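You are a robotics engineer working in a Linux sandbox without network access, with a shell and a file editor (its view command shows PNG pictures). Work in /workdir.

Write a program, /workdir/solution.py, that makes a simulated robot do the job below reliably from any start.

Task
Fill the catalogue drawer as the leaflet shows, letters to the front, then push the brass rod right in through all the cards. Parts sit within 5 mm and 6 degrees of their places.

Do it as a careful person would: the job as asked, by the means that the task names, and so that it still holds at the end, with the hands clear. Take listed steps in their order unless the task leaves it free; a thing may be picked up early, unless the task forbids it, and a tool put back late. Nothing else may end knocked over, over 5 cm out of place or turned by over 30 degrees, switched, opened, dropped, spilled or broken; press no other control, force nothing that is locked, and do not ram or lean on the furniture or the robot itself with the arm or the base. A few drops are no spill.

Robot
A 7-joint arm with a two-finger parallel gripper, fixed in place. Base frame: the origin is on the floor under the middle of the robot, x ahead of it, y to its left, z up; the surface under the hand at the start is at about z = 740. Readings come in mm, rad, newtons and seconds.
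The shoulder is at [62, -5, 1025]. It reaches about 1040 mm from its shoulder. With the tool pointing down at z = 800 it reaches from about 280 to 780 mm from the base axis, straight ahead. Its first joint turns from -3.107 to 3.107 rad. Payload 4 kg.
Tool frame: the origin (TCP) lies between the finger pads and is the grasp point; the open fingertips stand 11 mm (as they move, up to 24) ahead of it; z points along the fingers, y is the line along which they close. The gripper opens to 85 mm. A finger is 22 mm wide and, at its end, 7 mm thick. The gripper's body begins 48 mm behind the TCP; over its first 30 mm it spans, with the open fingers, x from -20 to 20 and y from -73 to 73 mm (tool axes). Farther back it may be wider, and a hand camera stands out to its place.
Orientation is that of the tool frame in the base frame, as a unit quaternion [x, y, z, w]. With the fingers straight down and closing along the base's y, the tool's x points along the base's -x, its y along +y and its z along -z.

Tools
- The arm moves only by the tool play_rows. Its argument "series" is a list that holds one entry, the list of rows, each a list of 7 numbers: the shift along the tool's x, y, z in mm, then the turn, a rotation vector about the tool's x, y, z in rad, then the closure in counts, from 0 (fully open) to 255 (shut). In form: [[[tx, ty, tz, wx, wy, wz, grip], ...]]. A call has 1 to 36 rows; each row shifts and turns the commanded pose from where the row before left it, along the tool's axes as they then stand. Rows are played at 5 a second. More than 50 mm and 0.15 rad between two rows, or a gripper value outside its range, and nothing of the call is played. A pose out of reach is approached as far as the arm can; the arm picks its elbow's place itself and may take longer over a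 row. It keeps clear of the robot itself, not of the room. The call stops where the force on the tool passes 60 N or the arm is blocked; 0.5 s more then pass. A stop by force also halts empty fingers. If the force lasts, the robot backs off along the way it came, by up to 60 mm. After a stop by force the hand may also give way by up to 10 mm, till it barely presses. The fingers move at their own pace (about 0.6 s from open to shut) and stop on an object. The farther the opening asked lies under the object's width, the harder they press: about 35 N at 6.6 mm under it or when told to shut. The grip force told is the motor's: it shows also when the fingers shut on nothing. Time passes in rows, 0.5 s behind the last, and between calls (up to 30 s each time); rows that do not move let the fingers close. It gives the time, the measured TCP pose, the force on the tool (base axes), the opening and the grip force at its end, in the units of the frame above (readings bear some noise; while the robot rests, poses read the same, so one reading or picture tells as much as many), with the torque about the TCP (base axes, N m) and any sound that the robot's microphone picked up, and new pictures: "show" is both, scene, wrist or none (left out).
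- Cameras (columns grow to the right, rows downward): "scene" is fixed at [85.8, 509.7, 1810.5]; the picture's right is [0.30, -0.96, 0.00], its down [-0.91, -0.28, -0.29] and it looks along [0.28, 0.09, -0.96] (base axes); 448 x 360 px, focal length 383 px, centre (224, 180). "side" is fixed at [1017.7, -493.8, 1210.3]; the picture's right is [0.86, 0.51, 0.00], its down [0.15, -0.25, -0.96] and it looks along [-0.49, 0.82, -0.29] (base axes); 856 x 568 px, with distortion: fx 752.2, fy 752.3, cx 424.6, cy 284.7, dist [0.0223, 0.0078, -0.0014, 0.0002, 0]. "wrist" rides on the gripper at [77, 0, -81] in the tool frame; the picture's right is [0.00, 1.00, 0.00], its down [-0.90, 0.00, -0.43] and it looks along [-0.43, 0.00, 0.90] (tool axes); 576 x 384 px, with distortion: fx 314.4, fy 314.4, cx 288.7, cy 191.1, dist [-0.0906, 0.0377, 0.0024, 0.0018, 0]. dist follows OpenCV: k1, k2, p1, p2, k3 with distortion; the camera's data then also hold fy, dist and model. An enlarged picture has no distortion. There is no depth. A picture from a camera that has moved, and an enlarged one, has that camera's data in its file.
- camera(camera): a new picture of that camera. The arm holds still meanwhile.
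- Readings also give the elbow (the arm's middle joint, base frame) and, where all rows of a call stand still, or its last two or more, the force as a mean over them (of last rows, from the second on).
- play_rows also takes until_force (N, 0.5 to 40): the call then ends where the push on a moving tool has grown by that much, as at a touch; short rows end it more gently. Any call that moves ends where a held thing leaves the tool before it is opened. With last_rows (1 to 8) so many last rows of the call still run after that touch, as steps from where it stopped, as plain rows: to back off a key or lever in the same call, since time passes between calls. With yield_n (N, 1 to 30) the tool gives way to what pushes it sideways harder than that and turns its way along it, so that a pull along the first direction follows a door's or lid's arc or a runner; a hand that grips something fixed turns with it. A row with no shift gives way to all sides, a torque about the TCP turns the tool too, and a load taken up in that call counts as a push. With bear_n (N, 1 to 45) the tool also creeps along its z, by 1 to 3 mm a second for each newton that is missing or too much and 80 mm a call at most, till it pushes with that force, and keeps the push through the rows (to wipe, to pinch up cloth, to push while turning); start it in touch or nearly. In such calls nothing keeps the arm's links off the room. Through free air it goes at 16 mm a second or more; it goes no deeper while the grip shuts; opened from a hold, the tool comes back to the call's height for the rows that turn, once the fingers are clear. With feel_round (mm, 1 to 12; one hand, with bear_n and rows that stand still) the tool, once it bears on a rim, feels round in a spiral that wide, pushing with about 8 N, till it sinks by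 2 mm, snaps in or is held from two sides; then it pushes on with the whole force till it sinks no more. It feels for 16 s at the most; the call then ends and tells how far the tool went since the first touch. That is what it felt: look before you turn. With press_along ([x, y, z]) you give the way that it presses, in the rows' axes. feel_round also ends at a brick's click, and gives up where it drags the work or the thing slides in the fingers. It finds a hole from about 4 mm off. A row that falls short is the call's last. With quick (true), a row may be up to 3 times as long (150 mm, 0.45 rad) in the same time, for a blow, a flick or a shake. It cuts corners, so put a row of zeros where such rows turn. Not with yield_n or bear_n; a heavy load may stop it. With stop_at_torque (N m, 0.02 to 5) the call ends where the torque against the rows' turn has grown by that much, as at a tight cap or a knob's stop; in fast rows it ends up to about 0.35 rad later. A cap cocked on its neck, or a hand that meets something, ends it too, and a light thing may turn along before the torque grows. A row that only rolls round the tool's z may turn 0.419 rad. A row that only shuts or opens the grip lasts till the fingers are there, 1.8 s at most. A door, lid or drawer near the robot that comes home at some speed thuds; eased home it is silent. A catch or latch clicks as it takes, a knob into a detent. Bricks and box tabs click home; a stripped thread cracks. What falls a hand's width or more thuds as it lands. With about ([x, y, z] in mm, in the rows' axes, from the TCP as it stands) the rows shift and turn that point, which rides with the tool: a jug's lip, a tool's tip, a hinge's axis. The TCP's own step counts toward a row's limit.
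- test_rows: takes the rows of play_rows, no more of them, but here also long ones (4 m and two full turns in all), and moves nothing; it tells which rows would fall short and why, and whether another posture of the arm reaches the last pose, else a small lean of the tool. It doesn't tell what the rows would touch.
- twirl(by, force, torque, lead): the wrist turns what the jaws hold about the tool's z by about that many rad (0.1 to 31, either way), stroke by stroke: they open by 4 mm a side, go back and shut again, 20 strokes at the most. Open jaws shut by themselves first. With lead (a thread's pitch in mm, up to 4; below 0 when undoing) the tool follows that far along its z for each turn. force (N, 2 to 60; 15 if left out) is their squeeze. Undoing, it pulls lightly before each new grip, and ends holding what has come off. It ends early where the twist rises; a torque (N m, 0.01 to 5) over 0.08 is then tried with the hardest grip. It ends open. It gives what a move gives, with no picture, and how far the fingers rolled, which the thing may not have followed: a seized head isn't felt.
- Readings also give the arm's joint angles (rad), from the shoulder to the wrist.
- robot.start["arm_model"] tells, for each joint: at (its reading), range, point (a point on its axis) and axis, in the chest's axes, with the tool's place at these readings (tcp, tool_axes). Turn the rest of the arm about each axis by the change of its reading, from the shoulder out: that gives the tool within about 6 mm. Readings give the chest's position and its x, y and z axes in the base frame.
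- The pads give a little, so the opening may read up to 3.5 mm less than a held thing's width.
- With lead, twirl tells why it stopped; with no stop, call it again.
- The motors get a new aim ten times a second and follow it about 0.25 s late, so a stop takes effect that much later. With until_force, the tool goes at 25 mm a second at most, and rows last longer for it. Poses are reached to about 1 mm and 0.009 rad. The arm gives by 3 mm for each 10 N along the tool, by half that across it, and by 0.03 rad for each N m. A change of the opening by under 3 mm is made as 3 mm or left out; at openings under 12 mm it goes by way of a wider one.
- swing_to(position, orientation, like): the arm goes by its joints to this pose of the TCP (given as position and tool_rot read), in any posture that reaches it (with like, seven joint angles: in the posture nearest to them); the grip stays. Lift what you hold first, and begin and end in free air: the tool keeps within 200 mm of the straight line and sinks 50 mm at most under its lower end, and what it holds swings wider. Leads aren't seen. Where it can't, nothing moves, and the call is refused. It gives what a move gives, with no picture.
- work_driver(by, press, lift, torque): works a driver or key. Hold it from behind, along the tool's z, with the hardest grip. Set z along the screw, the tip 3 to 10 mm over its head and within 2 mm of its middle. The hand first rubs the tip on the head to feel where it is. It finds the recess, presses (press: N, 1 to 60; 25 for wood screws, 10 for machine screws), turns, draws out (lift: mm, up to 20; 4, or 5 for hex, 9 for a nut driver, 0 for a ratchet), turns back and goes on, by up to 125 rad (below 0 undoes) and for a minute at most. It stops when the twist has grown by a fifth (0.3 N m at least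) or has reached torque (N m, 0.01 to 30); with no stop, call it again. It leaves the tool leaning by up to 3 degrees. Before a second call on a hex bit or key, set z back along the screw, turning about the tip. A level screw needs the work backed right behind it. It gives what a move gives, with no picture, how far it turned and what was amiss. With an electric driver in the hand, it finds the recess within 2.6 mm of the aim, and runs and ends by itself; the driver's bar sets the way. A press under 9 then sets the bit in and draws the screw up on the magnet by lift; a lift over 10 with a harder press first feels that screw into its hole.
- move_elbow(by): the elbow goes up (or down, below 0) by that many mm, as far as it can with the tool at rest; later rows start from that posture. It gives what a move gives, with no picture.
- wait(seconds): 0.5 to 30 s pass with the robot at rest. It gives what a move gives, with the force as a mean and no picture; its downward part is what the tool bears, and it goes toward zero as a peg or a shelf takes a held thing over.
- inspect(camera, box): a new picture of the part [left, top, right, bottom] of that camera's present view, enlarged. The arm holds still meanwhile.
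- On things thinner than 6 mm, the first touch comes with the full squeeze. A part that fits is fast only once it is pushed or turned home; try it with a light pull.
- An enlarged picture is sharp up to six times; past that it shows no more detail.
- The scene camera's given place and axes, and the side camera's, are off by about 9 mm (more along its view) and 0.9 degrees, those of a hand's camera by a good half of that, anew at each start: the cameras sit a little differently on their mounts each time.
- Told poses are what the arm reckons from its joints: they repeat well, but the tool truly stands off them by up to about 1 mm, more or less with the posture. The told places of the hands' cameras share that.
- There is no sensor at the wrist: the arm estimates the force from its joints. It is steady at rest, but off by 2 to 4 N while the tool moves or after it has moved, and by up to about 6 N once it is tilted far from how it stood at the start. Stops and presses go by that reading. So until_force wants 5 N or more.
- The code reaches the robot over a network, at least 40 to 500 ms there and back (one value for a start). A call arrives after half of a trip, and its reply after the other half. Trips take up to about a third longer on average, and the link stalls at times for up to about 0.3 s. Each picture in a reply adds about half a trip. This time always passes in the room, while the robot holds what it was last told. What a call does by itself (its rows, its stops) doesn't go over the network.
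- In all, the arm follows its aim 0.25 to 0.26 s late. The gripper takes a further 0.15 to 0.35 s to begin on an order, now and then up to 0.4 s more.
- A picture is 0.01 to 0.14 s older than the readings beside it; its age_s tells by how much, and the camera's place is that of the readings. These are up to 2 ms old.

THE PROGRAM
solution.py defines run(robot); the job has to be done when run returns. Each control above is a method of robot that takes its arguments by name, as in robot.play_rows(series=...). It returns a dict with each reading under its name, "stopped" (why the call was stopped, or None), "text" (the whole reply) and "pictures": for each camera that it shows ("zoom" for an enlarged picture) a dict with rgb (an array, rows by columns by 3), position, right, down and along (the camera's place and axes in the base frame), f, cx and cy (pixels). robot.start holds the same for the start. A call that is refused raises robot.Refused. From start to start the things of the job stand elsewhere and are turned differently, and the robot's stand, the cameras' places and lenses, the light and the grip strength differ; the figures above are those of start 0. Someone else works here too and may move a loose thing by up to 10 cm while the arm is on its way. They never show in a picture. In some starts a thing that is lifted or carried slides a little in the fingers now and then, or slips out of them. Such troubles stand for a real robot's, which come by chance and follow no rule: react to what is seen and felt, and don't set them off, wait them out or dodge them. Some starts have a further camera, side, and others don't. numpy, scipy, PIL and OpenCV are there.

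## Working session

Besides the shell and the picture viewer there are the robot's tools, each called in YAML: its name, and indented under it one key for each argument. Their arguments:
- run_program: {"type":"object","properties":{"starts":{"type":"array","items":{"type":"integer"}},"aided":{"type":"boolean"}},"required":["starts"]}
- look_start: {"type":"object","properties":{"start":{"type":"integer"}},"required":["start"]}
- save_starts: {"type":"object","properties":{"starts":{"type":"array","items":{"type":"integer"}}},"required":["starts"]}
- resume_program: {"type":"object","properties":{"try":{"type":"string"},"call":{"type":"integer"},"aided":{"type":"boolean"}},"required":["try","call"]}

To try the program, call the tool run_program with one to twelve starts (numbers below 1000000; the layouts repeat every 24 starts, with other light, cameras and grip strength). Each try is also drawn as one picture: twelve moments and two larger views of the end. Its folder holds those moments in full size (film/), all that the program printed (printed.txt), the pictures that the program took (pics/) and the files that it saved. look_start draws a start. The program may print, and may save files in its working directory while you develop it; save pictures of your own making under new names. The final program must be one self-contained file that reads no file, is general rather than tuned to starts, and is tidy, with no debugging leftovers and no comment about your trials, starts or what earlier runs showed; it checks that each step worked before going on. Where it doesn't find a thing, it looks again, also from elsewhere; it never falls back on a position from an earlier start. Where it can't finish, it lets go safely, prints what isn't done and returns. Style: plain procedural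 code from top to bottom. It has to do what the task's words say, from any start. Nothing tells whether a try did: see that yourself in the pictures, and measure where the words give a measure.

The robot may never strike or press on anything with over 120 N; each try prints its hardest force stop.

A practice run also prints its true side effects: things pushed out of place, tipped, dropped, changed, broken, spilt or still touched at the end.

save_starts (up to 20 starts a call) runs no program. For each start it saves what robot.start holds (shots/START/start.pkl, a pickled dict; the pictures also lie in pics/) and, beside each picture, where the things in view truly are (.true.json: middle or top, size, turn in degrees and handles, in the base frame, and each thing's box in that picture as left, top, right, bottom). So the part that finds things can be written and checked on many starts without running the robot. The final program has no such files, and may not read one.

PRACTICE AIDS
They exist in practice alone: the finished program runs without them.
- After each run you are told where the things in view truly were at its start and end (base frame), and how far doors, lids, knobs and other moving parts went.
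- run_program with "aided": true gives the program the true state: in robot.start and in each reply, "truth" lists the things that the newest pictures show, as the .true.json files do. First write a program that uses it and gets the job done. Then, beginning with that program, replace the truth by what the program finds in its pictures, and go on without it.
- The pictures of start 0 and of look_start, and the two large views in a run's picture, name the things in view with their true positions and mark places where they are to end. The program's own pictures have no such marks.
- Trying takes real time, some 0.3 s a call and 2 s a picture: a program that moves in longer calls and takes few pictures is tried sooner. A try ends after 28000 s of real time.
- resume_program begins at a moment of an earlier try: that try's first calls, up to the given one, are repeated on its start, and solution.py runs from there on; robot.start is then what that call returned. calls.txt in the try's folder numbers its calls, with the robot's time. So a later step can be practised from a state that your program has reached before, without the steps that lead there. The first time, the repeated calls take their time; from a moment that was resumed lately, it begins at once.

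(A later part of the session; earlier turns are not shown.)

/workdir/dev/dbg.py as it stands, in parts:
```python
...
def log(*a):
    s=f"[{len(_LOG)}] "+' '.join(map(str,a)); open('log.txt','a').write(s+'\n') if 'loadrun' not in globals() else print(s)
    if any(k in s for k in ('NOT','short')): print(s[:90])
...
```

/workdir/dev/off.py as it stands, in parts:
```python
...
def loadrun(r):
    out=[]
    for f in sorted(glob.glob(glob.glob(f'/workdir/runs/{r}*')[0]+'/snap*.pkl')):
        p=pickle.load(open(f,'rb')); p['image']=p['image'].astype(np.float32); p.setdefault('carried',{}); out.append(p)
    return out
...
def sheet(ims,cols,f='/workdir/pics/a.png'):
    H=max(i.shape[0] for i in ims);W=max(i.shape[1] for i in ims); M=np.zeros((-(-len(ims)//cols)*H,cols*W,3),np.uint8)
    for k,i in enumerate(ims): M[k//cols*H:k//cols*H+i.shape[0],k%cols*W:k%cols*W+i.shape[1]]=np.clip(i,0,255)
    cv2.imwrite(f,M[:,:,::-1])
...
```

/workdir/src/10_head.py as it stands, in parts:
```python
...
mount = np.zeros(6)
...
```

run_program:
  starts: [25,26,27,28]
  aided: true

```text
start 25: the program ran to its end; ended at 844 s after 350 calls; force stops 0; side effects: none; picture: runs/020_start25/film.png
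truly, at the start (base frame, mm): catalogue drawer middle [499.0, 464.0, 789.0], turned -63.0 degrees; red card pack middle [584.0, 225.0, 797.0], turned -48.0 degrees; yellow card pack middle [223.0, 474.0, 797.0], turned -45.0 degrees; green card pack middle [639.0, 275.0, 797.0], turned -48.0 degrees; blue card pack middle [329.0, 581.0, 797.0], turned -45.0 degrees; pink card pack middle [528.0, 175.0, 797.0], turned -48.0 degrees; grey card pack middle [276.0, 528.0, 797.0], turned -45.0 degrees; follower block middle [123.0, 668.0, 790.0], turned -154.0 degrees; brass rod middle [698.0, 159.0, 768.0], turned -48.0 degrees; card board middle [247.0, 556.0, 755.0], turned -45.0 degrees
truly, at the end (base frame, mm): catalogue drawer middle [527.0, 437.0, 789.0], turned -61.0 degrees; red card pack middle [466.0, 404.0, 793.0], turned -61.0 degrees; yellow card pack middle [486.0, 414.0, 793.0], turned -61.0 degrees; green card pack middle [505.0, 425.0, 793.0], turned -61.0 degrees; blue card pack middle [524.0, 436.0, 793.0], turned -61.0 degrees; pink card pack middle [543.0, 447.0, 793.0], turned -61.0 degrees; grey card pack middle [562.0, 458.0, 793.0], turned -61.0 degrees; follower block middle [586.0, 471.0, 798.0], turned 121.0 degrees; brass rod middle [407.0, 370.0, 756.0], turned -60.0 degrees; card and rod board middle [611.0, 195.0, 756.0], turned -48.0 degrees
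 move short None ([-17.2, 92.4, -17.3], [-9.8, -1.4, 9.7]) [-1.2, 0.8, 2.1] [1.89, 
[78]    move short None ([-17.0, 91.4, -17.1], [-9.3, -1.3, 9.5]) [-1.1, 0.7, 2.2] [1.89, 
[79]    move short None ([-14.0, 16.7, -29.4], [8.4, -0.6, -14.4]) [0.3, 1.8, 0.6] [1.59, 
[79]    move short None ([-14.7, 17.9, -29.2], [8.5, -0.5, -14.3]) [-0.1, 1.5, 1.6] [1.59,
[84]    move short None ([-8.3, -4.6, 34.9], [4.0, -3.5, -21.8]) [-0.9, 1.6, 0.7] [1.7, 1.
[84]    move short None ([-8.3, -3.7, 34.9], [4.0, -3.3, -21.7]) [-1.2, 1.8, 0.4] [1.7, 1.
[90]    move short None ([8.0, 45.4, -95.6], [27.8, 13.8, -44.9]) [-0.8, 1.7, 0.2] [-1.21,
[90]    move short None ([7.8, 45.4, -95.6], [28.0, 13.8, -45.0]) [-0.7, 1.6, 0.3] [-1.2, 
[91]    move short None ([9.4, -1.0, -19.0], [-1.1, -3.9, 5.3]) [-2.8, 1.9, 0.7] [-2.08, -
[93]    move short None ([113.5, 156.5, 31.9], [6.5, -3.0, -28.2]) [-1.6, 1.3, -0.2] [-1.4
[93]    move short None ([111.9, 155.0, 31.5], [6.5, -3.0, -27.7]) [-1.5, -0.1, -0.3] [-1.
[94]    move short None ([-62.1, 157.9, -43.0], [-20.8, -33.3, 36.0]) [-0.6, -0.9, -0.4] [
[94]    move short None ([-60.9, 154.8, -42.5], [-20.3, -32.7, 35.1]) [-0.5, 0.4, 0.5] [-1
[95]    move short None ([-162.3, -42.7, -45.7], [-25.2, -2.6, 100.9]) [0.0, 0.3, 1.5] [-1
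[95]    move short None ([-162.4, -42.7, -45.7], [-25.2, -2.6, 100.9]) [0.1, 0.2, 1.4] [-1
[96]    move short None ([-75.5, 225.9, 151.5], [7.9, -5.0, -30.7]) [0.1, 0.2, 1.5] [-1.42
[96]    move short None ([-75.5, 225.9, 151.5], [7.9, -5.0, -30.7]) [0.1, 0.2, 1.4] [-1.42
[97]    move short None ([-81.1, 40.6, 33.1], [4.3, -3.3, -20.0]) [-0.5, 0.2, -0.9] [-1.75
[97]    move short None ([-79.9, 41.5, 32.2], [4.3, -3.3, -20.0]) [-0.3, 0.1, 1.0] [-1.75,
[98]    move short None ([-317.1, -18.9, -43.6], [12.0, -2.4, -45.8]) [-1.2, 0.4, -0.9] [-
[98]    move short None ([-304.6, -17.9, -41.7], [11.9, -2.6, -44.3]) [-0.9, -0.3, 1.1] [-
[99]    move short None ([155.0, 76.9, -70.7], [2.0, -0.9, -10.8]) [-0.7, 1.3, -0.6] [-1.7
[99]    move short None ([149.5, 76.1, -67.5], [2.0, -0.5, -10.4]) [-1.1, 0.6, -0.2] [-1.7
[100]    move short None ([39.9, 48.9, -16.5], [-6.7, -13.2, 18.8]) [0.2, 1.0, 0.8] [-1.44
[100]    move short None ([13.1, 17.2, -5.7], [-1.7, -4.6, 6.3]) [-1.2, 0.4, 1.5] [-1.44, 
[105]    move short None ([-18.1, 68.7, -55.3], [19.3, 5.8, -27.4]) [-1.5, 2.1, 0.3] [-2.2
[105]    move short None ([-17.6, 68.7, -55.7], [19.5, 5.7, -27.3]) [-1.4, 1.7, 0.7] [-2.2
Stopped: the rod was not found. Not in place: rod

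start 26: the program ran to its end; ended at 151 s after 73 calls; force stops 0; side effects: none; picture: runs/020_start26/film.png
truly, at the start (base frame, mm): catalogue drawer middle [343.0, 583.0, 789.0], turned -50.0 degrees; red card pack middle [403.0, 320.0, 797.0], turned -45.0 degrees; yellow card pack middle [20.0, 587.0, 797.0], turned -56.0 degrees; green card pack middle [456.0, 373.0, 797.0], turned -45.0 degrees; blue card pack middle [144.0, 671.0, 797.0], turned -56.0 degrees; pink card pack middle [350.0, 267.0, 797.0], turned -45.0 degrees; grey card pack middle [82.0, 629.0, 797.0], turned -56.0 degrees; follower block middle [68.0, 800.0, 802.0], turned -11.0 degrees; brass rod middle [520.0, 259.0, 768.0], turned -45.0 degrees; card and rod board middle [431.0, 291.0, 756.0], turned -45.0 degrees
truly, at the end (base frame, mm): catalogue drawer middle [343.0, 583.0, 789.0], turned -50.0 degrees; red card pack middle [403.0, 320.0, 797.0], turned -45.0 degrees; yellow card pack middle [20.0, 587.0, 797.0], turned -56.0 degrees; green card pack middle [456.0, 373.0, 797.0], turned -45.0 degrees; blue card pack middle [144.0, 671.0, 797.0], turned -56.0 degrees; pink card pack middle [350.0, 267.0, 797.0], turned -45.0 degrees; grey card pack middle [82.0, 629.0, 797.0], turned -56.0 degrees; follower block middle [68.0, 800.0, 802.0], turned -11.0 degrees; brass rod middle [520.0, 259.0, 768.0], turned -45.0 degrees; card and rod board middle [431.0, 291.0, 756.0], turned -45.0 degrees
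8, -1.0, 1.4] [3
[13]    move short None ([-92.3, 113.8, -121.2], [10.4, -19.0, -19.7]) [-0.2, -0.2, -0.2] 
[14]    move short None ([-111.7, 112.6, -83.2], [7.3, 10.1, -45.6]) [0.0, -0.1, -0.2] [3.
[14]    move short None ([-111.7, 112.6, -83.2], [7.3, 10.1, -45.6]) [-0.1, -0.3, -0.1] [3
[15]    move short None ([-110.9, 112.5, -158.0], [7.3, 10.1, -45.1]) [0.1, -2.2, 1.0] [3.
[16]    move short None ([-108.5, 112.7, -160.8], [7.7, 10.4, -44.7]) [-0.5, -1.3, 1.6] [3
[16]    move short None ([-83.8, 51.3, -146.2], [4.3, 7.6, -31.0]) [-1.6, -1.1, 0.1] [3.06
[16]   NOT taken drawer 35.3
[16]    move short None ([-62.4, 109.0, -153.0], [9.8, -17.3, -17.6]) [-1.6, -1.6, 0.3] [3
[16]    move short None ([-61.1, 108.3, -151.5], [9.4, -16.8, -17.2]) [0.3, -1.0, 1.5] [3.
[17]    move short None ([-102.3, 103.8, -125.6], [7.3, 12.3, -43.1]) [0.2, -0.9, 1.3] [3.
[17]    move short None ([-102.3, 103.8, -125.6], [7.3, 12.3, -43.1]) [0.2, -1.0, 1.5] [3.
[18]    move short None ([-101.5, 104.2, -200.2], [7.3, 12.3, -42.6]) [1.2, 0.7, 2.1] [3.0
[19]    move short None ([-100.0, 104.2, -202.9], [7.1, 12.4, -42.1]) [0.0, -0.7, 1.7] [3.
[19]    move short None ([-66.0, 38.4, -161.0], [3.4, 8.2, -26.7]) [-0.7, -0.3, 1.4] [3.07
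[19]   NOT taken drawer 35.6
[19]    move short None ([-34.0, 111.2, -191.9], [8.6, -16.4, -16.1]) [0.2, -0.1, 1.6] [3.
[19]    move short None ([-32.0, 109.4, -189.1], [8.6, -15.6, -15.5]) [1.0, -1.5, 4.0] [3.
[20]    move short None ([-96.3, 102.4, -171.8], [7.2, 13.7, -40.6]) [-0.2, 0.7, 2.6] [3.0
[20]    move short None ([-94.6, 102.5, -171.9], [7.1, 13.7, -40.6]) [0.1, -0.8, 1.2] [3.0
[21]    move short None ([-93.7, 102.6, -245.8], [7.1, 13.7, -40.1]) [-1.3, -1.7, 0.3] [3.
[22]    move short None ([-92.4, 102.7, -247.9], [6.9, 14.3, -39.7]) [-0.1, 0.2, 1.4] [3.0
[22]    move short None ([-48.9, 29.0, -164.7], [2.9, 8.3, -21.5]) [0.2, -1.4, 0.7] [3.06,
[22]   NOT taken drawer 34.7
[22]    move short None ([-6.8, 1.8, 23.7], [-0.1, 0.2, -0.0]) [-0.8, -1.7, 1.3] [3.06, -0
[22]    move short None ([-18.3, 108.4, -194.8], [7.4, -13.9, -12.6]) [0.6, -0.3, -0.1] [3
[22]    move short None ([-18.0, 106.2, -191.2], [7.0, -13.4, -12.2]) [-0.2, 0.6, 1.2] [3.
[23]    move short None ([-8.3, 1.9, 28.0], [-0.0, 0.0, 0.0]) [0.9, 0.6, 1.2] [3.07, -0.6,
[23]    move short None ([-6.1, 2.6, 17.8], [0.0, 0.8, 0.4]) [-0.9, 0.0, 2.0] [3.06, -0.66
Stopped: the drawer could not be brought within reach. Not in place: red, yellow, green, blue, pink, grey, follower, rod

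start 27: the program ran to its end; ended at 645 s after 316 calls; force stops 0; side effects: none; picture: runs/020_start27/film.png
truly, at the start (base frame, mm): catalogue drawer middle [429.0, 578.0, 789.0], turned -48.0 degrees; red card pack middle [471.0, 312.0, 797.0], turned -33.0 degrees; yellow card pack middle [111.0, 571.0, 797.0], turned -45.0 degrees; green card pack middle [511.0, 375.0, 797.0], turned -33.0 degrees; blue card pack middle [217.0, 676.0, 797.0], turned -45.0 degrees; pink card pack middle [430.0, 249.0, 797.0], turned -33.0 degrees; grey card pack middle [164.0, 624.0, 797.0], turned -45.0 degrees; follower block middle [135.0, 756.0, 802.0], turned -151.0 degrees; brass rod middle [598.0, 278.0, 768.0], turned -33.0 degrees; card and rod board middle [504.0, 290.0, 756.0], turned -33.0 degrees
truly, at the end (base frame, mm): catalogue drawer middle [452.0, 569.0, 789.0], turned -48.0 degrees; red card pack middle [400.0, 524.0, 793.0], turned -48.0 degrees; yellow card pack middle [416.0, 538.0, 793.0], turned -48.0 degrees; green card pack middle [434.0, 554.0, 793.0], turned -48.0 degrees; blue card pack middle [451.0, 568.0, 793.0], turned -48.0 degrees; pink card pack middle [468.0, 582.0, 793.0], turned -48.0 degrees; grey card pack middle [485.0, 597.0, 793.0], turned -48.0 degrees; follower block middle [503.0, 615.0, 798.0], turned 132.0 degrees; brass rod middle [442.0, 559.0, 758.0], turned -49.0 degrees; card board middle [136.0, 652.0, 755.0], turned -45.0 degrees
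 move short None ([-5.3, 28.5, -5.1], [-2.8, -0.8, 2.9]) [-1.2, -3.9, 1.0] [1.9, 1.
[70]    move short None ([-49.9, 217.5, -50.4], [-23.4, -0.8, 23.4]) [-1.2, -3.2, -0.1] [1
[70]    move short None ([-49.4, 216.1, -49.8], [-23.4, -0.8, 23.4]) [-0.1, -3.0, -0.4] [1
[71]    move short None ([-12.2, 0.8, -12.9], [3.3, -1.4, -6.9]) [1.1, -1.2, -0.2] [1.3, 1
[71]    move short None ([-10.9, 1.6, -11.8], [3.5, -1.7, -7.0]) [-1.6, -0.6, 0.4] [1.3, 1
[74]    move short None ([32.5, 66.2, 10.7], [2.9, -2.5, -16.0]) [-0.4, -2.1, 0.5] [1.86, 
[74]    move short None ([33.0, 66.4, 10.4], [2.9, -2.3, -16.0]) [-0.8, -2.2, 0.2] [1.86, 
[75]    move short None ([42.6, 44.1, 13.7], [-21.3, -28.7, 39.5]) [2.3, -2.8, -0.3] [1.89
[75]    move short None ([41.3, 43.2, 13.3], [-20.8, -28.4, 38.9]) [1.8, -2.9, -0.4] [1.9,
[77]    move short None ([22.3, 50.4, 67.6], [7.9, -6.1, -37.9]) [1.3, -1.4, -1.1] [1.97, 
[77]    move short None ([22.0, 50.6, 68.4], [7.8, -6.1, -37.9]) [0.1, -1.5, -0.3] [1.97, 
[78]    move short None ([-234.9, -64.3, -14.1], [15.0, -5.1, -65.3]) [-0.1, -0.9, -1.5] [
[78]    move short None ([-232.6, -64.0, -13.2], [14.3, -5.3, -64.8]) [0.2, -1.9, -0.5] [1
[79]    move short None ([-508.0, -35.4, -101.7], [21.2, -3.9, -91.7]) [0.7, -0.7, -0.3] [
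[79]    move short None ([-503.2, -35.2, -101.0], [21.1, -3.8, -91.1]) [0.0, -0.4, -1.2] [
[80]    move short None ([31.1, 91.4, 43.3], [-14.5, -39.9, 20.5]) [0.0, -0.3, -1.4] [1.98
[80]    move short None ([31.1, 91.4, 43.3], [-14.5, -39.9, 20.5]) [0.1, -0.3, -1.3] [1.98
[81]    move short None ([13.1, -201.1, 21.4], [0.5, -40.0, -5.0]) [0.1, -0.3, -1.4] [1.98
[81]    move short None ([13.1, -201.1, 21.4], [0.5, -40.0, -5.0]) [0.0, -0.2, -1.4] [1.98
[82]    move short None ([-92.9, -443.2, -107.1], [15.5, -38.3, -30.5]) [-0.1, -0.3, -1.4]
[82]    move short None ([-92.9, -443.2, -107.1], [15.5, -38.3, -30.5]) [0.0, -0.3, -1.4] 
[83]    move short None ([-289.3, -110.5, -197.1], [18.9, -2.3, -89.2]) [0.1, -0.3, -1.4] 
[83]    move short None ([-289.3, -110.5, -197.1], [18.9, -2.3, -89.2]) [0.1, -0.3, -1.4] 
[84]    move short None ([78.6, -351.3, -50.8], [8.6, -36.3, -19.9]) [0.0, -0.2, -1.4] [1.
[84]    move short None ([78.6, -351.3, -50.8], [8.6, -36.3, -19.9]) [0.0, -0.2, -1.4] [1.
[85]    move short None ([329.3, -123.7, -19.8], [-12.2, -5.2, 45.2]) [-0.6, -0.2, -1.8] [
[85]    move short None ([329.3, -123.2, -19.5], [-12.2, -5.2, 45.2]) [-0.9, -2.1, -1.6] [
Stopped: the rod was not found. Not in place: rod

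start 28: the program ran to its end; ended at 390 s after 171 calls; force stops 0; side effects: none; picture: runs/020_start28/film.png
truly, at the start (base frame, mm): catalogue drawer middle [431.0, 453.0, 789.0], turned -17.0 degrees; red card pack middle [515.0, 210.0, 797.0], turned -42.0 degrees; yellow card pack middle [143.0, 485.0, 797.0], turned -44.0 degrees; green card pack middle [565.0, 266.0, 797.0], turned -42.0 degrees; blue card pack middle [247.0, 593.0, 797.0], turned -44.0 degrees; pink card pack middle [465.0, 155.0, 797.0], turned -42.0 degrees; grey card pack middle [195.0, 539.0, 797.0], turned -44.0 degrees; follower block middle [69.0, 594.0, 802.0], turned -158.0 degrees; brass rod middle [635.0, 156.0, 768.0], turned -42.0 degrees; card board middle [166.0, 566.0, 755.0], turned -44.0 degrees
truly, at the end (base frame, mm): catalogue drawer middle [435.0, 413.0, 789.0], turned -59.0 degrees; red card pack middle [375.0, 377.0, 793.0], turned -59.0 degrees; yellow card pack middle [394.0, 389.0, 793.0], turned -59.0 degrees; green card pack middle [413.0, 399.0, 793.0], turned -59.0 degrees; blue card pack middle [431.0, 411.0, 793.0], turned -59.0 degrees; pink card pack middle [450.0, 422.0, 793.0], turned 121.0 degrees; grey card pack middle [195.0, 539.0, 797.0], turned -44.0 degrees; follower block middle [69.0, 594.0, 802.0], turned -158.0 degrees; brass rod middle [635.0, 156.0, 768.0], turned -42.0 degrees; card board middle [166.0, 566.0, 755.0], turned -44.0 degrees
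Stopped: the pink was not found. Not in place: pink, grey, follower, rod
```

```bash
cd /workdir
echo == 26; head -24 runs/020_start26/trace.txt | cut -c1-150; head -24 runs/020_start26/log.txt | cut -c1-200; echo == 28; grep -n "stock\|pink" runs/020_start28/log.txt | cut -c1-220
```

```text
== 26
0.0 sw 18 st 602 q [0.27, 0.61, -0.46, 1.22, 0.26, 1.37, 2.44] p [524.0, 262.0, 1000.0] w 85.2 F [0.0, 0.0, 0.0]  
5.7 sw -9 st 336 q [0.27, -0.26, -0.35, 2.22, -0.44, 0.39, 0.46] p [356.0, 279.0, 1089.0] w 85.2 F [-0.9, 0.6, 1.5]  
8.6 sw -13 st 337 q [0.6, -0.27, -0.48, 2.22, -0.57, 0.43, 0.58] p [184.0, 387.0, 1088.0] w 85.2 F [-2.0, 0.1, 1.0]  
11.5 sw -17 st 336 q [0.94, -0.3, -0.57, 2.22, -0.73, 0.48, 0.75] p [-19.0, 397.0, 1089.0] w 85.2 F [-1.4, -1.3, 2.2]  
21.1 sw 17 st 661 q [1.18, 0.72, -0.36, 0.9, 0.42, 1.55, -1.55] p [257.0, 561.0, 1032.0] w 85.2 F [-0.1, -0.5, 0.8]  
26.5 sw 46 st 661 q [0.56, 0.86, -0.98, 0.88, 0.52, 1.57, 1.06] p [384.0, 500.0, 1033.0] w 85.2 F [-0.4, -0.5, -0.4]  
62.6 sw 17 st 690 q [0.75, 0.69, -0.33, 0.69, 0.5, 1.68, -1.21] p [516.0, 406.0, 1125.0] w 85.2 F [-0.4, 0.3, 2.1]  
65.6 sw 21 st 690 q [1.23, 0.7, -0.43, 0.7, 0.58, 1.7, -1.24] p [262.0, 576.0, 1124.0] w 85.2 F [0.6, -0.2, 1.4]  
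68.9 sw 25 st 692 q [1.7, 0.71, -0.52, 0.69, 0.64, 1.72, -1.25] p [-42.0, 602.0, 1125.0] w 85.2 F [0.3, -1.8, 0.1]  
76.0 sw 5 st 438 q [0.79, 0.28, -0.21, 1.88, 0.39, 0.99, -1.68] p [347.0, 270.0, 957.0] w 85.2 F [1.0, 0.4, 1.0]  
80.8 sw 0 st 276 q [0.61, -0.06, -0.12, 2.42, 0.43, -0.05, -0.42] p [369.0, 289.0, 1013.0] w 85.2 F [0.1, 0.0, 0.4]  
85.9 sw 46 st 439 q [2.72, -0.68, 1.69, 1.92, 0.53, 1.03, 0.77] p [350.0, 267.0, 957.0] w 85.2 F [0.1, -1.6, 1.6]  
95.7 sw 60 st 488 q [3.06, -0.9, 1.65, 1.74, 0.84, 1.24, 0.01] p [359.0, 349.0, 941.0] w 35.3 F [-0.3, -0.2, 0.4]  
96.9 sw 60 st 488 q [3.06, -0.9, 1.65, 1.74, 0.84, 1.24, 0.01] p [359.0, 349.0, 941.0] w 35.3 F [-0.4, -0.1, 0.9]  
98.2 sw 59 st 489 q [3.06, -0.9, 1.66, 1.73, 0.84, 1.23, 0.0] p [361.0, 351.0, 941.0] w 35.3 F [0.1, -1.1, 1.2]  
99.6 sw 59 st 487 q [3.06, -0.9, 1.66, 1.74, 0.84, 1.22, -0.01] p [361.0, 351.0, 941.0] w 35.3 F [-0.1, -0.5, 0.3]  
100.5 sw 59 st 488 q [3.06, -0.9, 1.66, 1.74, 0.84, 1.22, -0.01] p [363.0, 352.0, 940.0] w 35.3 F [0.7, -0.6, 0.6]  
101.6 sw 59 st 488 q [3.06, -0.89, 1.66, 1.74, 0.84, 1.22, -0.01] p [363.0, 352.0, 940.0] w 35.3 F [0.6, -0.6, 0.9]  
103.2 sw 59 st 512 q [3.05, -0.84, 1.6, 1.65, 0.77, 1.33, 0.03] p [363.0, 351.0, 990.0] w 35.3 F [0.9, -2.4, 0.6]  
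105.1 sw 61 st 508 q [3.06, -0.86, 1.57, 1.66, 0.82, 1.31, -0.04] p [362.0, 362.0, 988.0] w 84.9 F [0.8, -1.0, 1.4]  
106.3 sw 61 st 507 q [3.06, -0.86, 1.57, 1.66, 0.82, 1.3, -0.05] p [363.0, 364.0, 988.0] w 84.9 F [-0.2, -0.2, -0.2]  
108.5 sw 61 st 507 q [3.06, -0.86, 1.57, 1.66, 0.82, 1.3, -0.05] p [362.0, 365.0, 987.0] w 35.3 F [0.0, -0.1, -0.2]  
109.6 sw 61 st 507 q [3.06, -0.86, 1.57, 1.66, 0.82, 1.3, -0.05] p [362.0, 365.0, 987.0] w 35.3 F [-0.1, -0.3, -0.1]  
111.0 sw 61 st 508 q [3.06, -0.86, 1.58, 1.66, 0.82, 1.3, -0.06] p [363.0, 365.0, 987.0] w 35.3 F [0.1, -2.2, 1.0]  
[5] calibrated [2.1, -2.8, -6.5] [-7.0, -6.2, 8.4] 6
[5]  stock red [(0.76, [403.0, 322.0, 752.0], -45.0), (0.43, [404.0, 322.0, 752.0], 135.0)]
[5]  stock yellow [(0.85, [19.0, 588.0, 752.0], -55.0), (0.42, [19.0, 589.0, 752.0], 125.0)]
[5]  stock green [(0.77, [456.0, 374.0, 752.0], -45.0), (0.41, [81.0, 631.0, 752.0], -56.0)]
[5]  stock blue [(0.76, [143.0, 673.0, 752.0], -56.0), (0.43, [81.0, 631.0, 752.0], -56.0)]
[5]  stock pink [(0.53, [81.0, 631.0, 752.0], -56.0), (0.26, [82.0, 631.0, 752.0], 124.0)]
[5]  stock grey [(0.87, [81.0, 631.0, 752.0], -56.0), (0.47, [82.0, 631.0, 752.0], 124.0)]
[5]  stock follower [(0.86, [67.0, 801.0, 752.0], 169.0), (0.86, [67.0, 801.0, 752.0], -11.0)]
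[5]   wide pink False [(0.19, [422.0, 307.0, 740.0]), (0.08, [30.0, 575.0, 740.0]), (-0.14, [624.0, 585.0, 752.0])]
[5]   wide pink True [(0.07, [13.0, 598.0, 802.0]), (0.06, [491.0, 380.0, 802.0]), (0.04, [24.0, 583.0, 815.0])]
[8]   wide pink False [(0.75, [349.0, 269.0, 752.0]), (0.39, [349.0, 269.0, 752.0]), (-0.01, [364.0, 254.0, 752.0])]
[11]   near pink False [(0.7, [349.0, 268.0, 752.0], -45.0), (0.54, [349.0, 268.0, 752.0], 135.0), (0.12, [396.0, 220.0, 740.0], -47.0)]
[11] drawer margins -54.3 21.6 560.0
[11] drawer grip [67.5, -15.0, 44.3] [0.0, 0.0, -1.0] lift 10.0
[11]    move short None ([-123.8, 122.3, -36.6], [8.3, 7.3, -49.0]) [-0.3, -0.2, 0.4] [3.06, -0.9, 1.65, 1.74, 0.84, 1.24, 0.01]
[11]    move short None ([-123.8, 122.3, -36.5], [8.2, 7.4, -49.2]) [-0.4, -0.1, 0.9] [3.06, -0.9, 1.65, 1.74, 0.84, 1.24, 0.01]
[12]   there drawer [0.7, 0.7] (0.97, 47, 1) ([-0.0, -0.1, -0.0], [-0.0, 0.0, 0.1])
[12]    move short None ([-121.9, 122.2, -111.3], [8.1, 7.4, -48.6]) [0.1, -1.1, 1.2] [3.06, -0.9, 1.66, 1.73, 0.84, 1.23, 0.0]
[13]   there drawer [0.7, 0.7] (0.96, 48, 1) ([-0.6, -0.7, -0.0], [-0.0, 0.0, 0.5])
[13]    move short None ([-121.9, 121.7, -114.3], [7.8, 7.9, -47.5]) [-0.1, -0.5, 0.3] [3.06, -0.9, 1.66, 1.74, 0.84, 1.22, -0.01]
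[13]    move short None ([-105.1, 69.3, -124.6], [5.3, 6.5, -36.0]) [0.7, -0.6, 0.6] [3.06, -0.9, 1.66, 1.74, 0.84, 1.22, -0.01]
[13]   NOT taken drawer 35.3
[13]    move short None ([-94.4, 114.2, -122.2], [10.9, -19.4, -20.0]) [0.8, -1.0, 1.4] [3.06, -0.86, 1.57, 1.66, 0.82, 1.31, -0.04]
[13]    move short None ([-92.3, 113.8, -121.2], [10.4, -19.0, -19.7]) [-0.2, -0.2, -0.2] [3.06, -0.86, 1.57, 1.66, 0.82, 1.3, -0.05]
== 28
2:[5]  stock red [(0.61, [514.0, 211.0, 752.0], -42.0), (0.28, [564.0, 267.0, 752.0], -42.0)]
3:[5]  stock yellow [(0.7, [141.0, 485.0, 752.0], -44.0), (0.44, [142.0, 486.0, 752.0], 136.0)]
4:[5]  stock green [(0.81, [564.0, 267.0, 752.0], -42.0), (0.38, [565.0, 268.0, 752.0], 138.0)]
5:[5]  stock blue [(0.73, [245.0, 593.0, 752.0], -44.0), (0.38, [245.0, 594.0, 752.0], 136.0)]
6:[5]  stock pink [(0.46, [464.0, 155.0, 752.0], -42.0), (0.36, [193.0, 539.0, 752.0], -43.0)]
7:[5]  stock grey [(0.71, [193.0, 539.0, 752.0], -43.0), (0.49, [193.0, 540.0, 752.0], 136.0)]
8:[5]  stock follower [(0.73, [67.0, 594.0, 752.0], 22.0), (0.73, [67.0, 594.0, 752.0], -158.0)]
9:[5]   wide pink False [(0.46, [464.0, 156.0, 752.0]), (0.28, [465.0, 156.0, 752.0]), (0.04, [258.0, 584.0, 740.0])]
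10:[8]   near pink False [(0.57, [464.0, 156.0, 752.0], 138.0), (0.55, [464.0, 156.0, 752.0], -42.0), (0.0, [515.0, 111.0, 752.0], 139.0)]
74:[31] STATE pink time 256.3
75:[31]   grip pink cost 0.0 0.0 0.0 open 50 lean 0.0 rest None
76:[32]   there pink [0.53, 0.53] (0.64, 72, 0.3) ([-0.5, -0.2, -0.0], [-0.0, -0.0, 0.7])
77:[33]   there pink [0.58, 0.56] (0.68, 70, 0.3) ([-0.3, -0.2, -0.0], [-0.0, -0.0, -1.1])
78:[33]   took pink 21.5 ([0.2, -0.6, -0.3], [0.0, 0.1, -0.2])
79:[34]   in hand pink 0.53 ([-0.1, -0.2, -0.8], [0.3, -0.5, 0.3])
81:[34]   lowered pink True ([-0.2, 37.3, 8.2], [0.1, 0.0, -0.0]) [0.0, 1.3, -2.0]
83:[35]   there pink [0.39, 0.38] (0.56, 106, 1.8) ([0.2, -0.6, 0.0], [0.0, 0.0, -0.2])
84:[35]   stands pink True ([0.2, 17.4, 0.0], [0.0, 0.0, -0.2])
86:[36]   there pink [0.3, 0.3] (0.49, 91, 1.9) ([0.2, -0.8, 0.0], [0.0, -0.0, -0.1])
87:[36]   stands pink False ([0.0, 0.0, 0.0], [0.0, 0.0, -0.0])
88:[39]   near pink False [(0.22, [449.0, 423.0, 752.0], -59.0), (0.14, [449.0, 424.0, 740.0], 121.0), (-0.3, [523.0, 625.0, 752.0], -153.0)]
89:[39]   near pink True [(0.22, [449.0, 423.0, 752.0], -59.0), (0.14, [449.0, 424.0, 740.0], 121.0), (0.02, [390.0, 374.0, 803.0], -67.0)]
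90:[42]   wide pink False [(-0.1, [728.0, 430.0, 752.0]), (-0.12, [754.0, 427.0, 740.0]), (-0.18, [744.0, 435.0, 740.0])]
91:[42]   wide pink True [(0.05, [499.0, 380.0, 803.0]), (0.01, [749.0, 453.0, 814.0]), (-0.03, [449.0, 443.0, 814.0])]
92:[45]   wide pink False [(0.28, [451.0, 421.0, 740.0]), (0.14, [446.0, 427.0, 752.0]), (-0.05, [802.0, 450.0, 740.0])]
93:[45]   wide pink True [(0.28, [451.0, 421.0, 740.0]), (0.21, [224.0, 521.0, 814.0]), (0.18, [170.0, 572.0, 814.0])]
94:[48]   wide pink False [(-0.11, [803.0, 474.0, 740.0]), (-0.16, [782.0, 464.0, 740.0]), (-0.24, [738.0, 436.0, 740.0])]
95:[48]   wide pink True [(0.16, [442.0, 473.0, 803.0]), (0.13, [442.0, 471.0, 815.0]), (0.08, [453.0, 453.0, 802.0])]
```

```bash
cd /workdir; for s in 25 27; do echo == $s; sed -n '/STATE rod/,$p' runs/020_start$s/log.txt | head -36 | cut -c1-420; done
```

```text
== 25
[44] STATE rod time 411.2
[44] slide back 85
[45]   there drawer [0.54, 0.54] (0.75, 53, 1) ([-0.4, -4.0, -0.0], [0.0, -0.0, 0.2])
[48]   wide rod False [(0.61, [516.0, 122.0, 756.0]), (0.6, [704.0, 158.0, 756.0]), (0.51, [152.0, 484.0, 756.0])]
[51]   near rod False [(0.66, [699.0, 159.0, 768.0], -48.0), (0.55, [706.0, 164.0, 768.0], -48.0), (0.52, [722.0, 179.0, 768.0], -48.0)]
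[52]   there rod [0.43, 0.48] (0.74, 72, 2.1) ([-0.9, -1.3, -0.0], [0.0, -0.0, -0.1])
[53]   there rod [0.68, 0.57] (0.85, 69, 2.1) ([0.8, 0.8, -0.0], [0.0, -0.0, -0.1])
[53]   took rod 4.8 ([-0.5, 0.0, 0.4], [0.1, -0.0, 0.1])
[54]   there drawer [0.76, 0.76] (0.93, 95, 1) ([1.1, 0.9, -0.0], [0.0, 0.0, 0.0])
[57]   shaft [[1.1, 1.1, 1.1, 1.1, 1.1, 1.1, 1.1, 1.0, 1.0, 1.1, 1.1, 1.1, 1.1, 1.1, 1.1, 1.1, 1.1], [39.5, 42.4, 45.3, 48.3, 51.3, 54.2, 57.3, 62.3, 65.2, 68.1, 71.1, 74.1, 77.0, 88.0, 91.0, 93.9, 96.9], [1.3, 1.2, 1.0, 1.2, 1.3, 1.0, 1.4, 1.9, 1.4, 1.0, 1.2, 1.2, 1.2, 0.7, 0.7, 0.5, 0.4]]
[57]   rod tip [1.1, 0.0] [0.0, 0.0]
[57]   rod entry 0 -0.4
[57]   rod at 30 -0.9
[57]   rod at 48 -1.1
[57]   rod at 66 2.0
[58]   there drawer [0.83, 0.83] (0.98, 137, 1) ([0.1, -0.4, -0.0], [0.0, -0.0, 0.1])
[58]   rod depth 0.35 [0.8, 93.4] [(0.2, 20), (0.16, 28), (-0.0, 36), (0.33, 46), (0.19, 53), (-0.01, 63), (0.15, 67), (0.26, 75), (-0.09, 85), (0.35, 93), (0.27, 100), (0.07, 108), (0.26, 116), (0.11, 124), (0.1, 132), (-0.07, 140), (-0.15, 148), (0.03, 156), (-0.18, 164), (-0.11, 172), (-0.18, 179), (-0.14, 188)]
[58]    move short stopped in row 7: the force on the tool changed by as much as was asked; the commanded pose now lies on the row's line, as far along as the tool got ([0.6, -1.2, -10.2], [0.0, 0.4, -0.0]) [-2.6, 0.7, 1.7] [0.64, 0.67, -0.38, 2.01, 0.55, 0.5, -0.9]
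[59]   there drawer [0.76, 0.76] (0.9, 144, 1) ([0.1, -0.0, -0.0], [0.0, 0.0, -0.0])
[59]   rod depth 0.26 [1.2, 80.0] [(0.0, 20), (-0.02, 29), (-0.03, 36), (0.13, 45), (-0.16, 51), (0.2, 59), (0.17, 69), (0.21, 75), (0.06, 84), (0.12, 92), (0.15, 97), (0.09, 109), (0.13, 116), (0.1, 124), (0.1, 132), (0.0, 140), (0.0, 148), (0.06, 156), (0.07, 164), (-0.16, 172), (-0.08, 182), (-0.03, 188)]
[62]   near rod False [(0.45, [734.0, 436.0, 756.0], 44.0), (0.26, [352.0, 484.0, 756.0], -44.0), (0.25, [330.0, 461.0, 768.0], 136.0)]
[62]   near rod True [(0.45, [734.0, 436.0, 756.0], 44.0), (0.3, [789.0, 539.0, 757.0], -93.0), (0.29, [248.0, 313.0, 745.0], -136.0)]
[65]   wide rod False [(0.63, [523.0, 115.0, 756.0]), (0.39, [956.0, 159.0, 756.0]), (0.36, [915.0, 449.0, 768.0])]
[68]   near rod False [(0.42, [528.0, 112.0, 756.0], 41.0), (0.39, [512.0, 130.0, 756.0], 42.0), (0.38, [559.0, 359.0, 756.0], -61.0)]
[68]   near rod True [(0.42, [528.0, 112.0, 756.0], 41.0), (0.38, [559.0, 359.0, 756.0], -61.0), (0.35, [508.0, 133.0, 745.0], 42.0)]
[68]    move short None ([-30.7, 62.2, -8.2], [5.6, -7.1, -43.3]) [-0.3, -0.2, -0.1] [0.7, 1.24, 1.8, 0.97, 1.78, -1.82, -3.07]
[68]    move short None ([-30.6, 62.3, -8.1], [5.6, -7.0, -43.3]) [-0.2, 1.5, 0.8] [0.68, 1.29, 1.92, 0.97, 1.67, -1.89, -3.06]
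[71]   near rod False [(0.51, [694.0, 103.0, 756.0], -48.0), (0.38, [696.0, 105.0, 756.0], 132.0), (0.36, [687.0, 96.0, 756.0], 132.0)]
[72]   there rod [0.5, 0.53] (0.75, 73, 1.7) ([-1.1, -15.1, 0.0], [-0.0, 0.0, -0.1])
[73]   there rod [0.3, 0.3] (0.48, 43, 1.1) ([0.6, -1.2, 0.0], [-0.0, 0.0, 0.0])
[73]    move short None ([-13.3, -5.9, 34.1], [6.1, -5.5, -40.7]) [-0.2, -0.1, 1.2] [0.66, 1.31, 1.97, 1.02, 1.64, -1.88, -3.06]
[73]    move short None ([-13.4, -5.9, 34.1], [6.1, -5.5, -40.7]) [-0.2, 0.0, 1.2] [0.66, 1.31, 1.97, 1.02, 1.64, -1.88, -3.06]
[76]   near rod False [(0.48, [895.0, 452.0, 768.0], -43.0), (0.27, [920.0, 475.0, 756.0], -47.0), (0.26, [933.0, 488.0, 756.0], -48.0)]
[76]   near rod True [(0.48, [1000.0, 180.0, 745.0], -47.0), (0.48, [895.0, 452.0, 768.0], -43.0), (0.47, [986.0, 167.0, 745.0], -47.0)]
[78]    move short None ([-17.2, 92.4, -17.3], [-9.8, -1.4, 9.7]) [-1.2, 0.8, 2.1] [1.89, 1.14, 2.66, 2.24, 1.83, -2.05, -1.63]
[78]    move short None ([-17.0, 91.4, -17.1], [-9.3, -1.3, 9.5]) [-1.1, 0.7, 2.2] [1.89, 1.14, 2.66, 2.24, 1.83, -2.05, -1.63]
== 27
[50] STATE rod time 400.8
[50] slide back 140
[51]   there drawer [0.51, 0.52] (0.75, 45, 1) ([0.3, 2.5, -0.0], [0.0, 0.0, -1.4])
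[54]   wide rod False [(0.59, [598.0, 278.0, 768.0]), (0.57, [444.0, 190.0, 768.0]), (0.55, [46.0, 574.0, 756.0])]
[57]   near rod False [(0.62, [598.0, 279.0, 768.0], -32.0), (0.44, [607.0, 291.0, 768.0], -32.0), (0.39, [505.0, 114.0, 768.0], 45.0)]
[58]   there rod [0.61, 0.61] (0.79, 77, 1.1) ([0.4, 0.4, -0.0], [-0.0, 0.0, -0.1])
[59]   there rod [0.6, 0.59] (0.87, 69, 2.1) ([0.0, -0.2, -0.0], [0.0, 0.0, 0.0])
[59]   took rod 4.4 ([-0.2, -0.6, 0.3], [-0.1, 0.0, 0.1])
[60]   there drawer [0.1, 0.8] (0.98, 99, 1) ([0.3, -5.5, 0.0], [-0.0, -0.0, 1.2])
[63]   shaft [[-0.0, 0.0, 0.0, 0.0, 0.0, 0.2, 0.2, 0.2, 0.2, 0.3, 0.3, 0.3], [39.6, 42.6, 45.5, 48.4, 51.3, 59.2, 62.1, 65.1, 68.0, 78.9, 81.9, 84.9], [2.0, 2.2, 2.0, 1.9, 1.7, 1.5, 1.3, 1.3, 1.1, 0.8, 0.7, 0.7]]
[63]   rod tip [0.5, 0.0] [0.4, 0.0]
[63]   rod entry 0 1.3
[63]   rod at 30 0.0
[63]   rod at 48 2.8
[63]   rod at 66 -0.1
[64]   there drawer [0.82, 0.82] (0.99, 103, 1) ([-0.2, 0.4, 0.0], [-0.0, -0.0, 0.1])
[64]   rod depth 0.54 [-1.2, 64.5] [(0.23, 19), (0.28, 28), (0.24, 36), (0.41, 45), (0.4, 52), (0.43, 60), (0.45, 68), (0.39, 74), (0.48, 85), (0.37, 94), (0.31, 100), (0.15, 108), (0.26, 116), (0.2, 124), (0.18, 132), (0.05, 140), (-0.17, 148), (0.06, 156), (0.07, 164), (0.04, 171), (-0.16, 178), (-0.14, 187)]
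[64]   rod pushed 90.0 1.3
[64]   rod pushed 115.5 0.4
[64]   rod pushed 141.0 2.6
[64]   rod pushed 166.5 -0.7
[64]   rod pushed 192.0 6.2
[65]   there drawer [0.8, 0.8] (0.97, 102, 1) ([-0.2, -0.5, -0.0], [0.0, -0.0, -0.1])
[65]   rod depth 0.3 [0.1, 182.9] [(-0.22, 20), (-0.18, 28), (-0.2, 36), (-0.4, 45), (-0.41, 52), (-0.35, 60), (-0.3, 67), (-0.3, 76), (-0.26, 83), (-0.21, 92), (-0.23, 100), (-0.35, 108), (-0.3, 116), (-0.27, 124), (-0.19, 132), (-0.22, 140), (-0.41, 148), (-0.32, 156), (-0.22, 161), (-0.23, 168), (0.12, 180), (0.05, 190)]
[68]   near rod False [(0.3, [220.0, 568.0, 756.0], 135.0), (0.27, [196.0, 410.0, 756.0], -135.0), (0.17, [330.0, 287.0, 768.0], 48.0)]
[68]   near rod True [(0.35, [403.0, 359.0, 757.0], -33.0), (0.3, [220.0, 568.0, 756.0], 135.0), (0.27, [196.0, 410.0, 756.0], -135.0)]
[69]    move short None ([-5.7, 29.7, -5.4], [-3.1, -0.8, 3.3]) [0.3, -3.6, 0.5] [1.9, 1.15, 2.65, 2.25, 1.8, -2.05, -1.65]
[69]    move short None ([-5.3, 28.5, -5.1], [-2.8, -0.8, 2.9]) [-1.2, -3.9, 1.0] [1.9, 1.15, 2.65, 2.24, 1.8, -2.05, -1.64]
[70]    move short None ([-49.9, 217.5, -50.4], [-23.4, -0.8, 23.4]) [-1.2, -3.2, -0.1] [1.9, 1.15, 2.65, 2.24, 1.8, -2.05, -1.65]
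[70]    move short None ([-49.4, 216.1, -49.8], [-23.4, -0.8, 23.4]) [-0.1, -3.0, -0.4] [1.91, 1.15, 2.65, 2.24, 1.8, -2.05, -1.65]
[71]   wide rod False [(0.58, [443.0, 190.0, 768.0]), (0.57, [223.0, 554.0, 768.0]), (0.37, [466.0, 176.0, 768.0])]
[71]    move short None ([-12.2, 0.8, -12.9], [3.3, -1.4, -6.9]) [1.1, -1.2, -0.2] [1.3, 1.47, 2.38, 1.85, 1.91, -2.05, -3.06]
[71]    move short None ([-10.9, 1.6, -11.8], [3.5, -1.7, -7.0]) [-1.6, -0.6, 0.4] [1.3, 1.47, 2.37, 1.85, 1.91, -2.05, -3.06]
[74]   near rod False [(0.37, [523.0, 521.0, 756.0], -49.0), (0.34, [451.0, 191.0, 768.0], -123.0), (0.23, [471.0, 173.0, 756.0], -123.0)]
[74]   near rod True [(0.44, [888.0, 283.0, 745.0], -46.0), (0.4, [885.0, 292.0, 757.0], -46.0), (0.37, [523.0, 521.0, 756.0], -49.0)]
[74]    move short None ([32.5, 66.2, 10.7], [2.9, -2.5, -16.0]) [-0.4, -2.1, 0.5] [1.86, 1.48, 2.27, 1.52, 1.65, -2.05, -3.06]
```

```bash
cd /workdir; cat > t.py <<'E'
exec(open('dev/off.py').read())
P=loadrun('020_start28'); mount[:]=P[-1]['mount']
Q=loadrun('020_start25'); R=loadrun('020_start27')
sheet([P[k]['image'] for k in (5,6,7,31,32,34)]+[Q[57]['image'],R[63]['image'],R[64]['image']]+[Q[k]['image'] for k in (48,49,50)],3)
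E
python t.py
```

```text
(no output)
```

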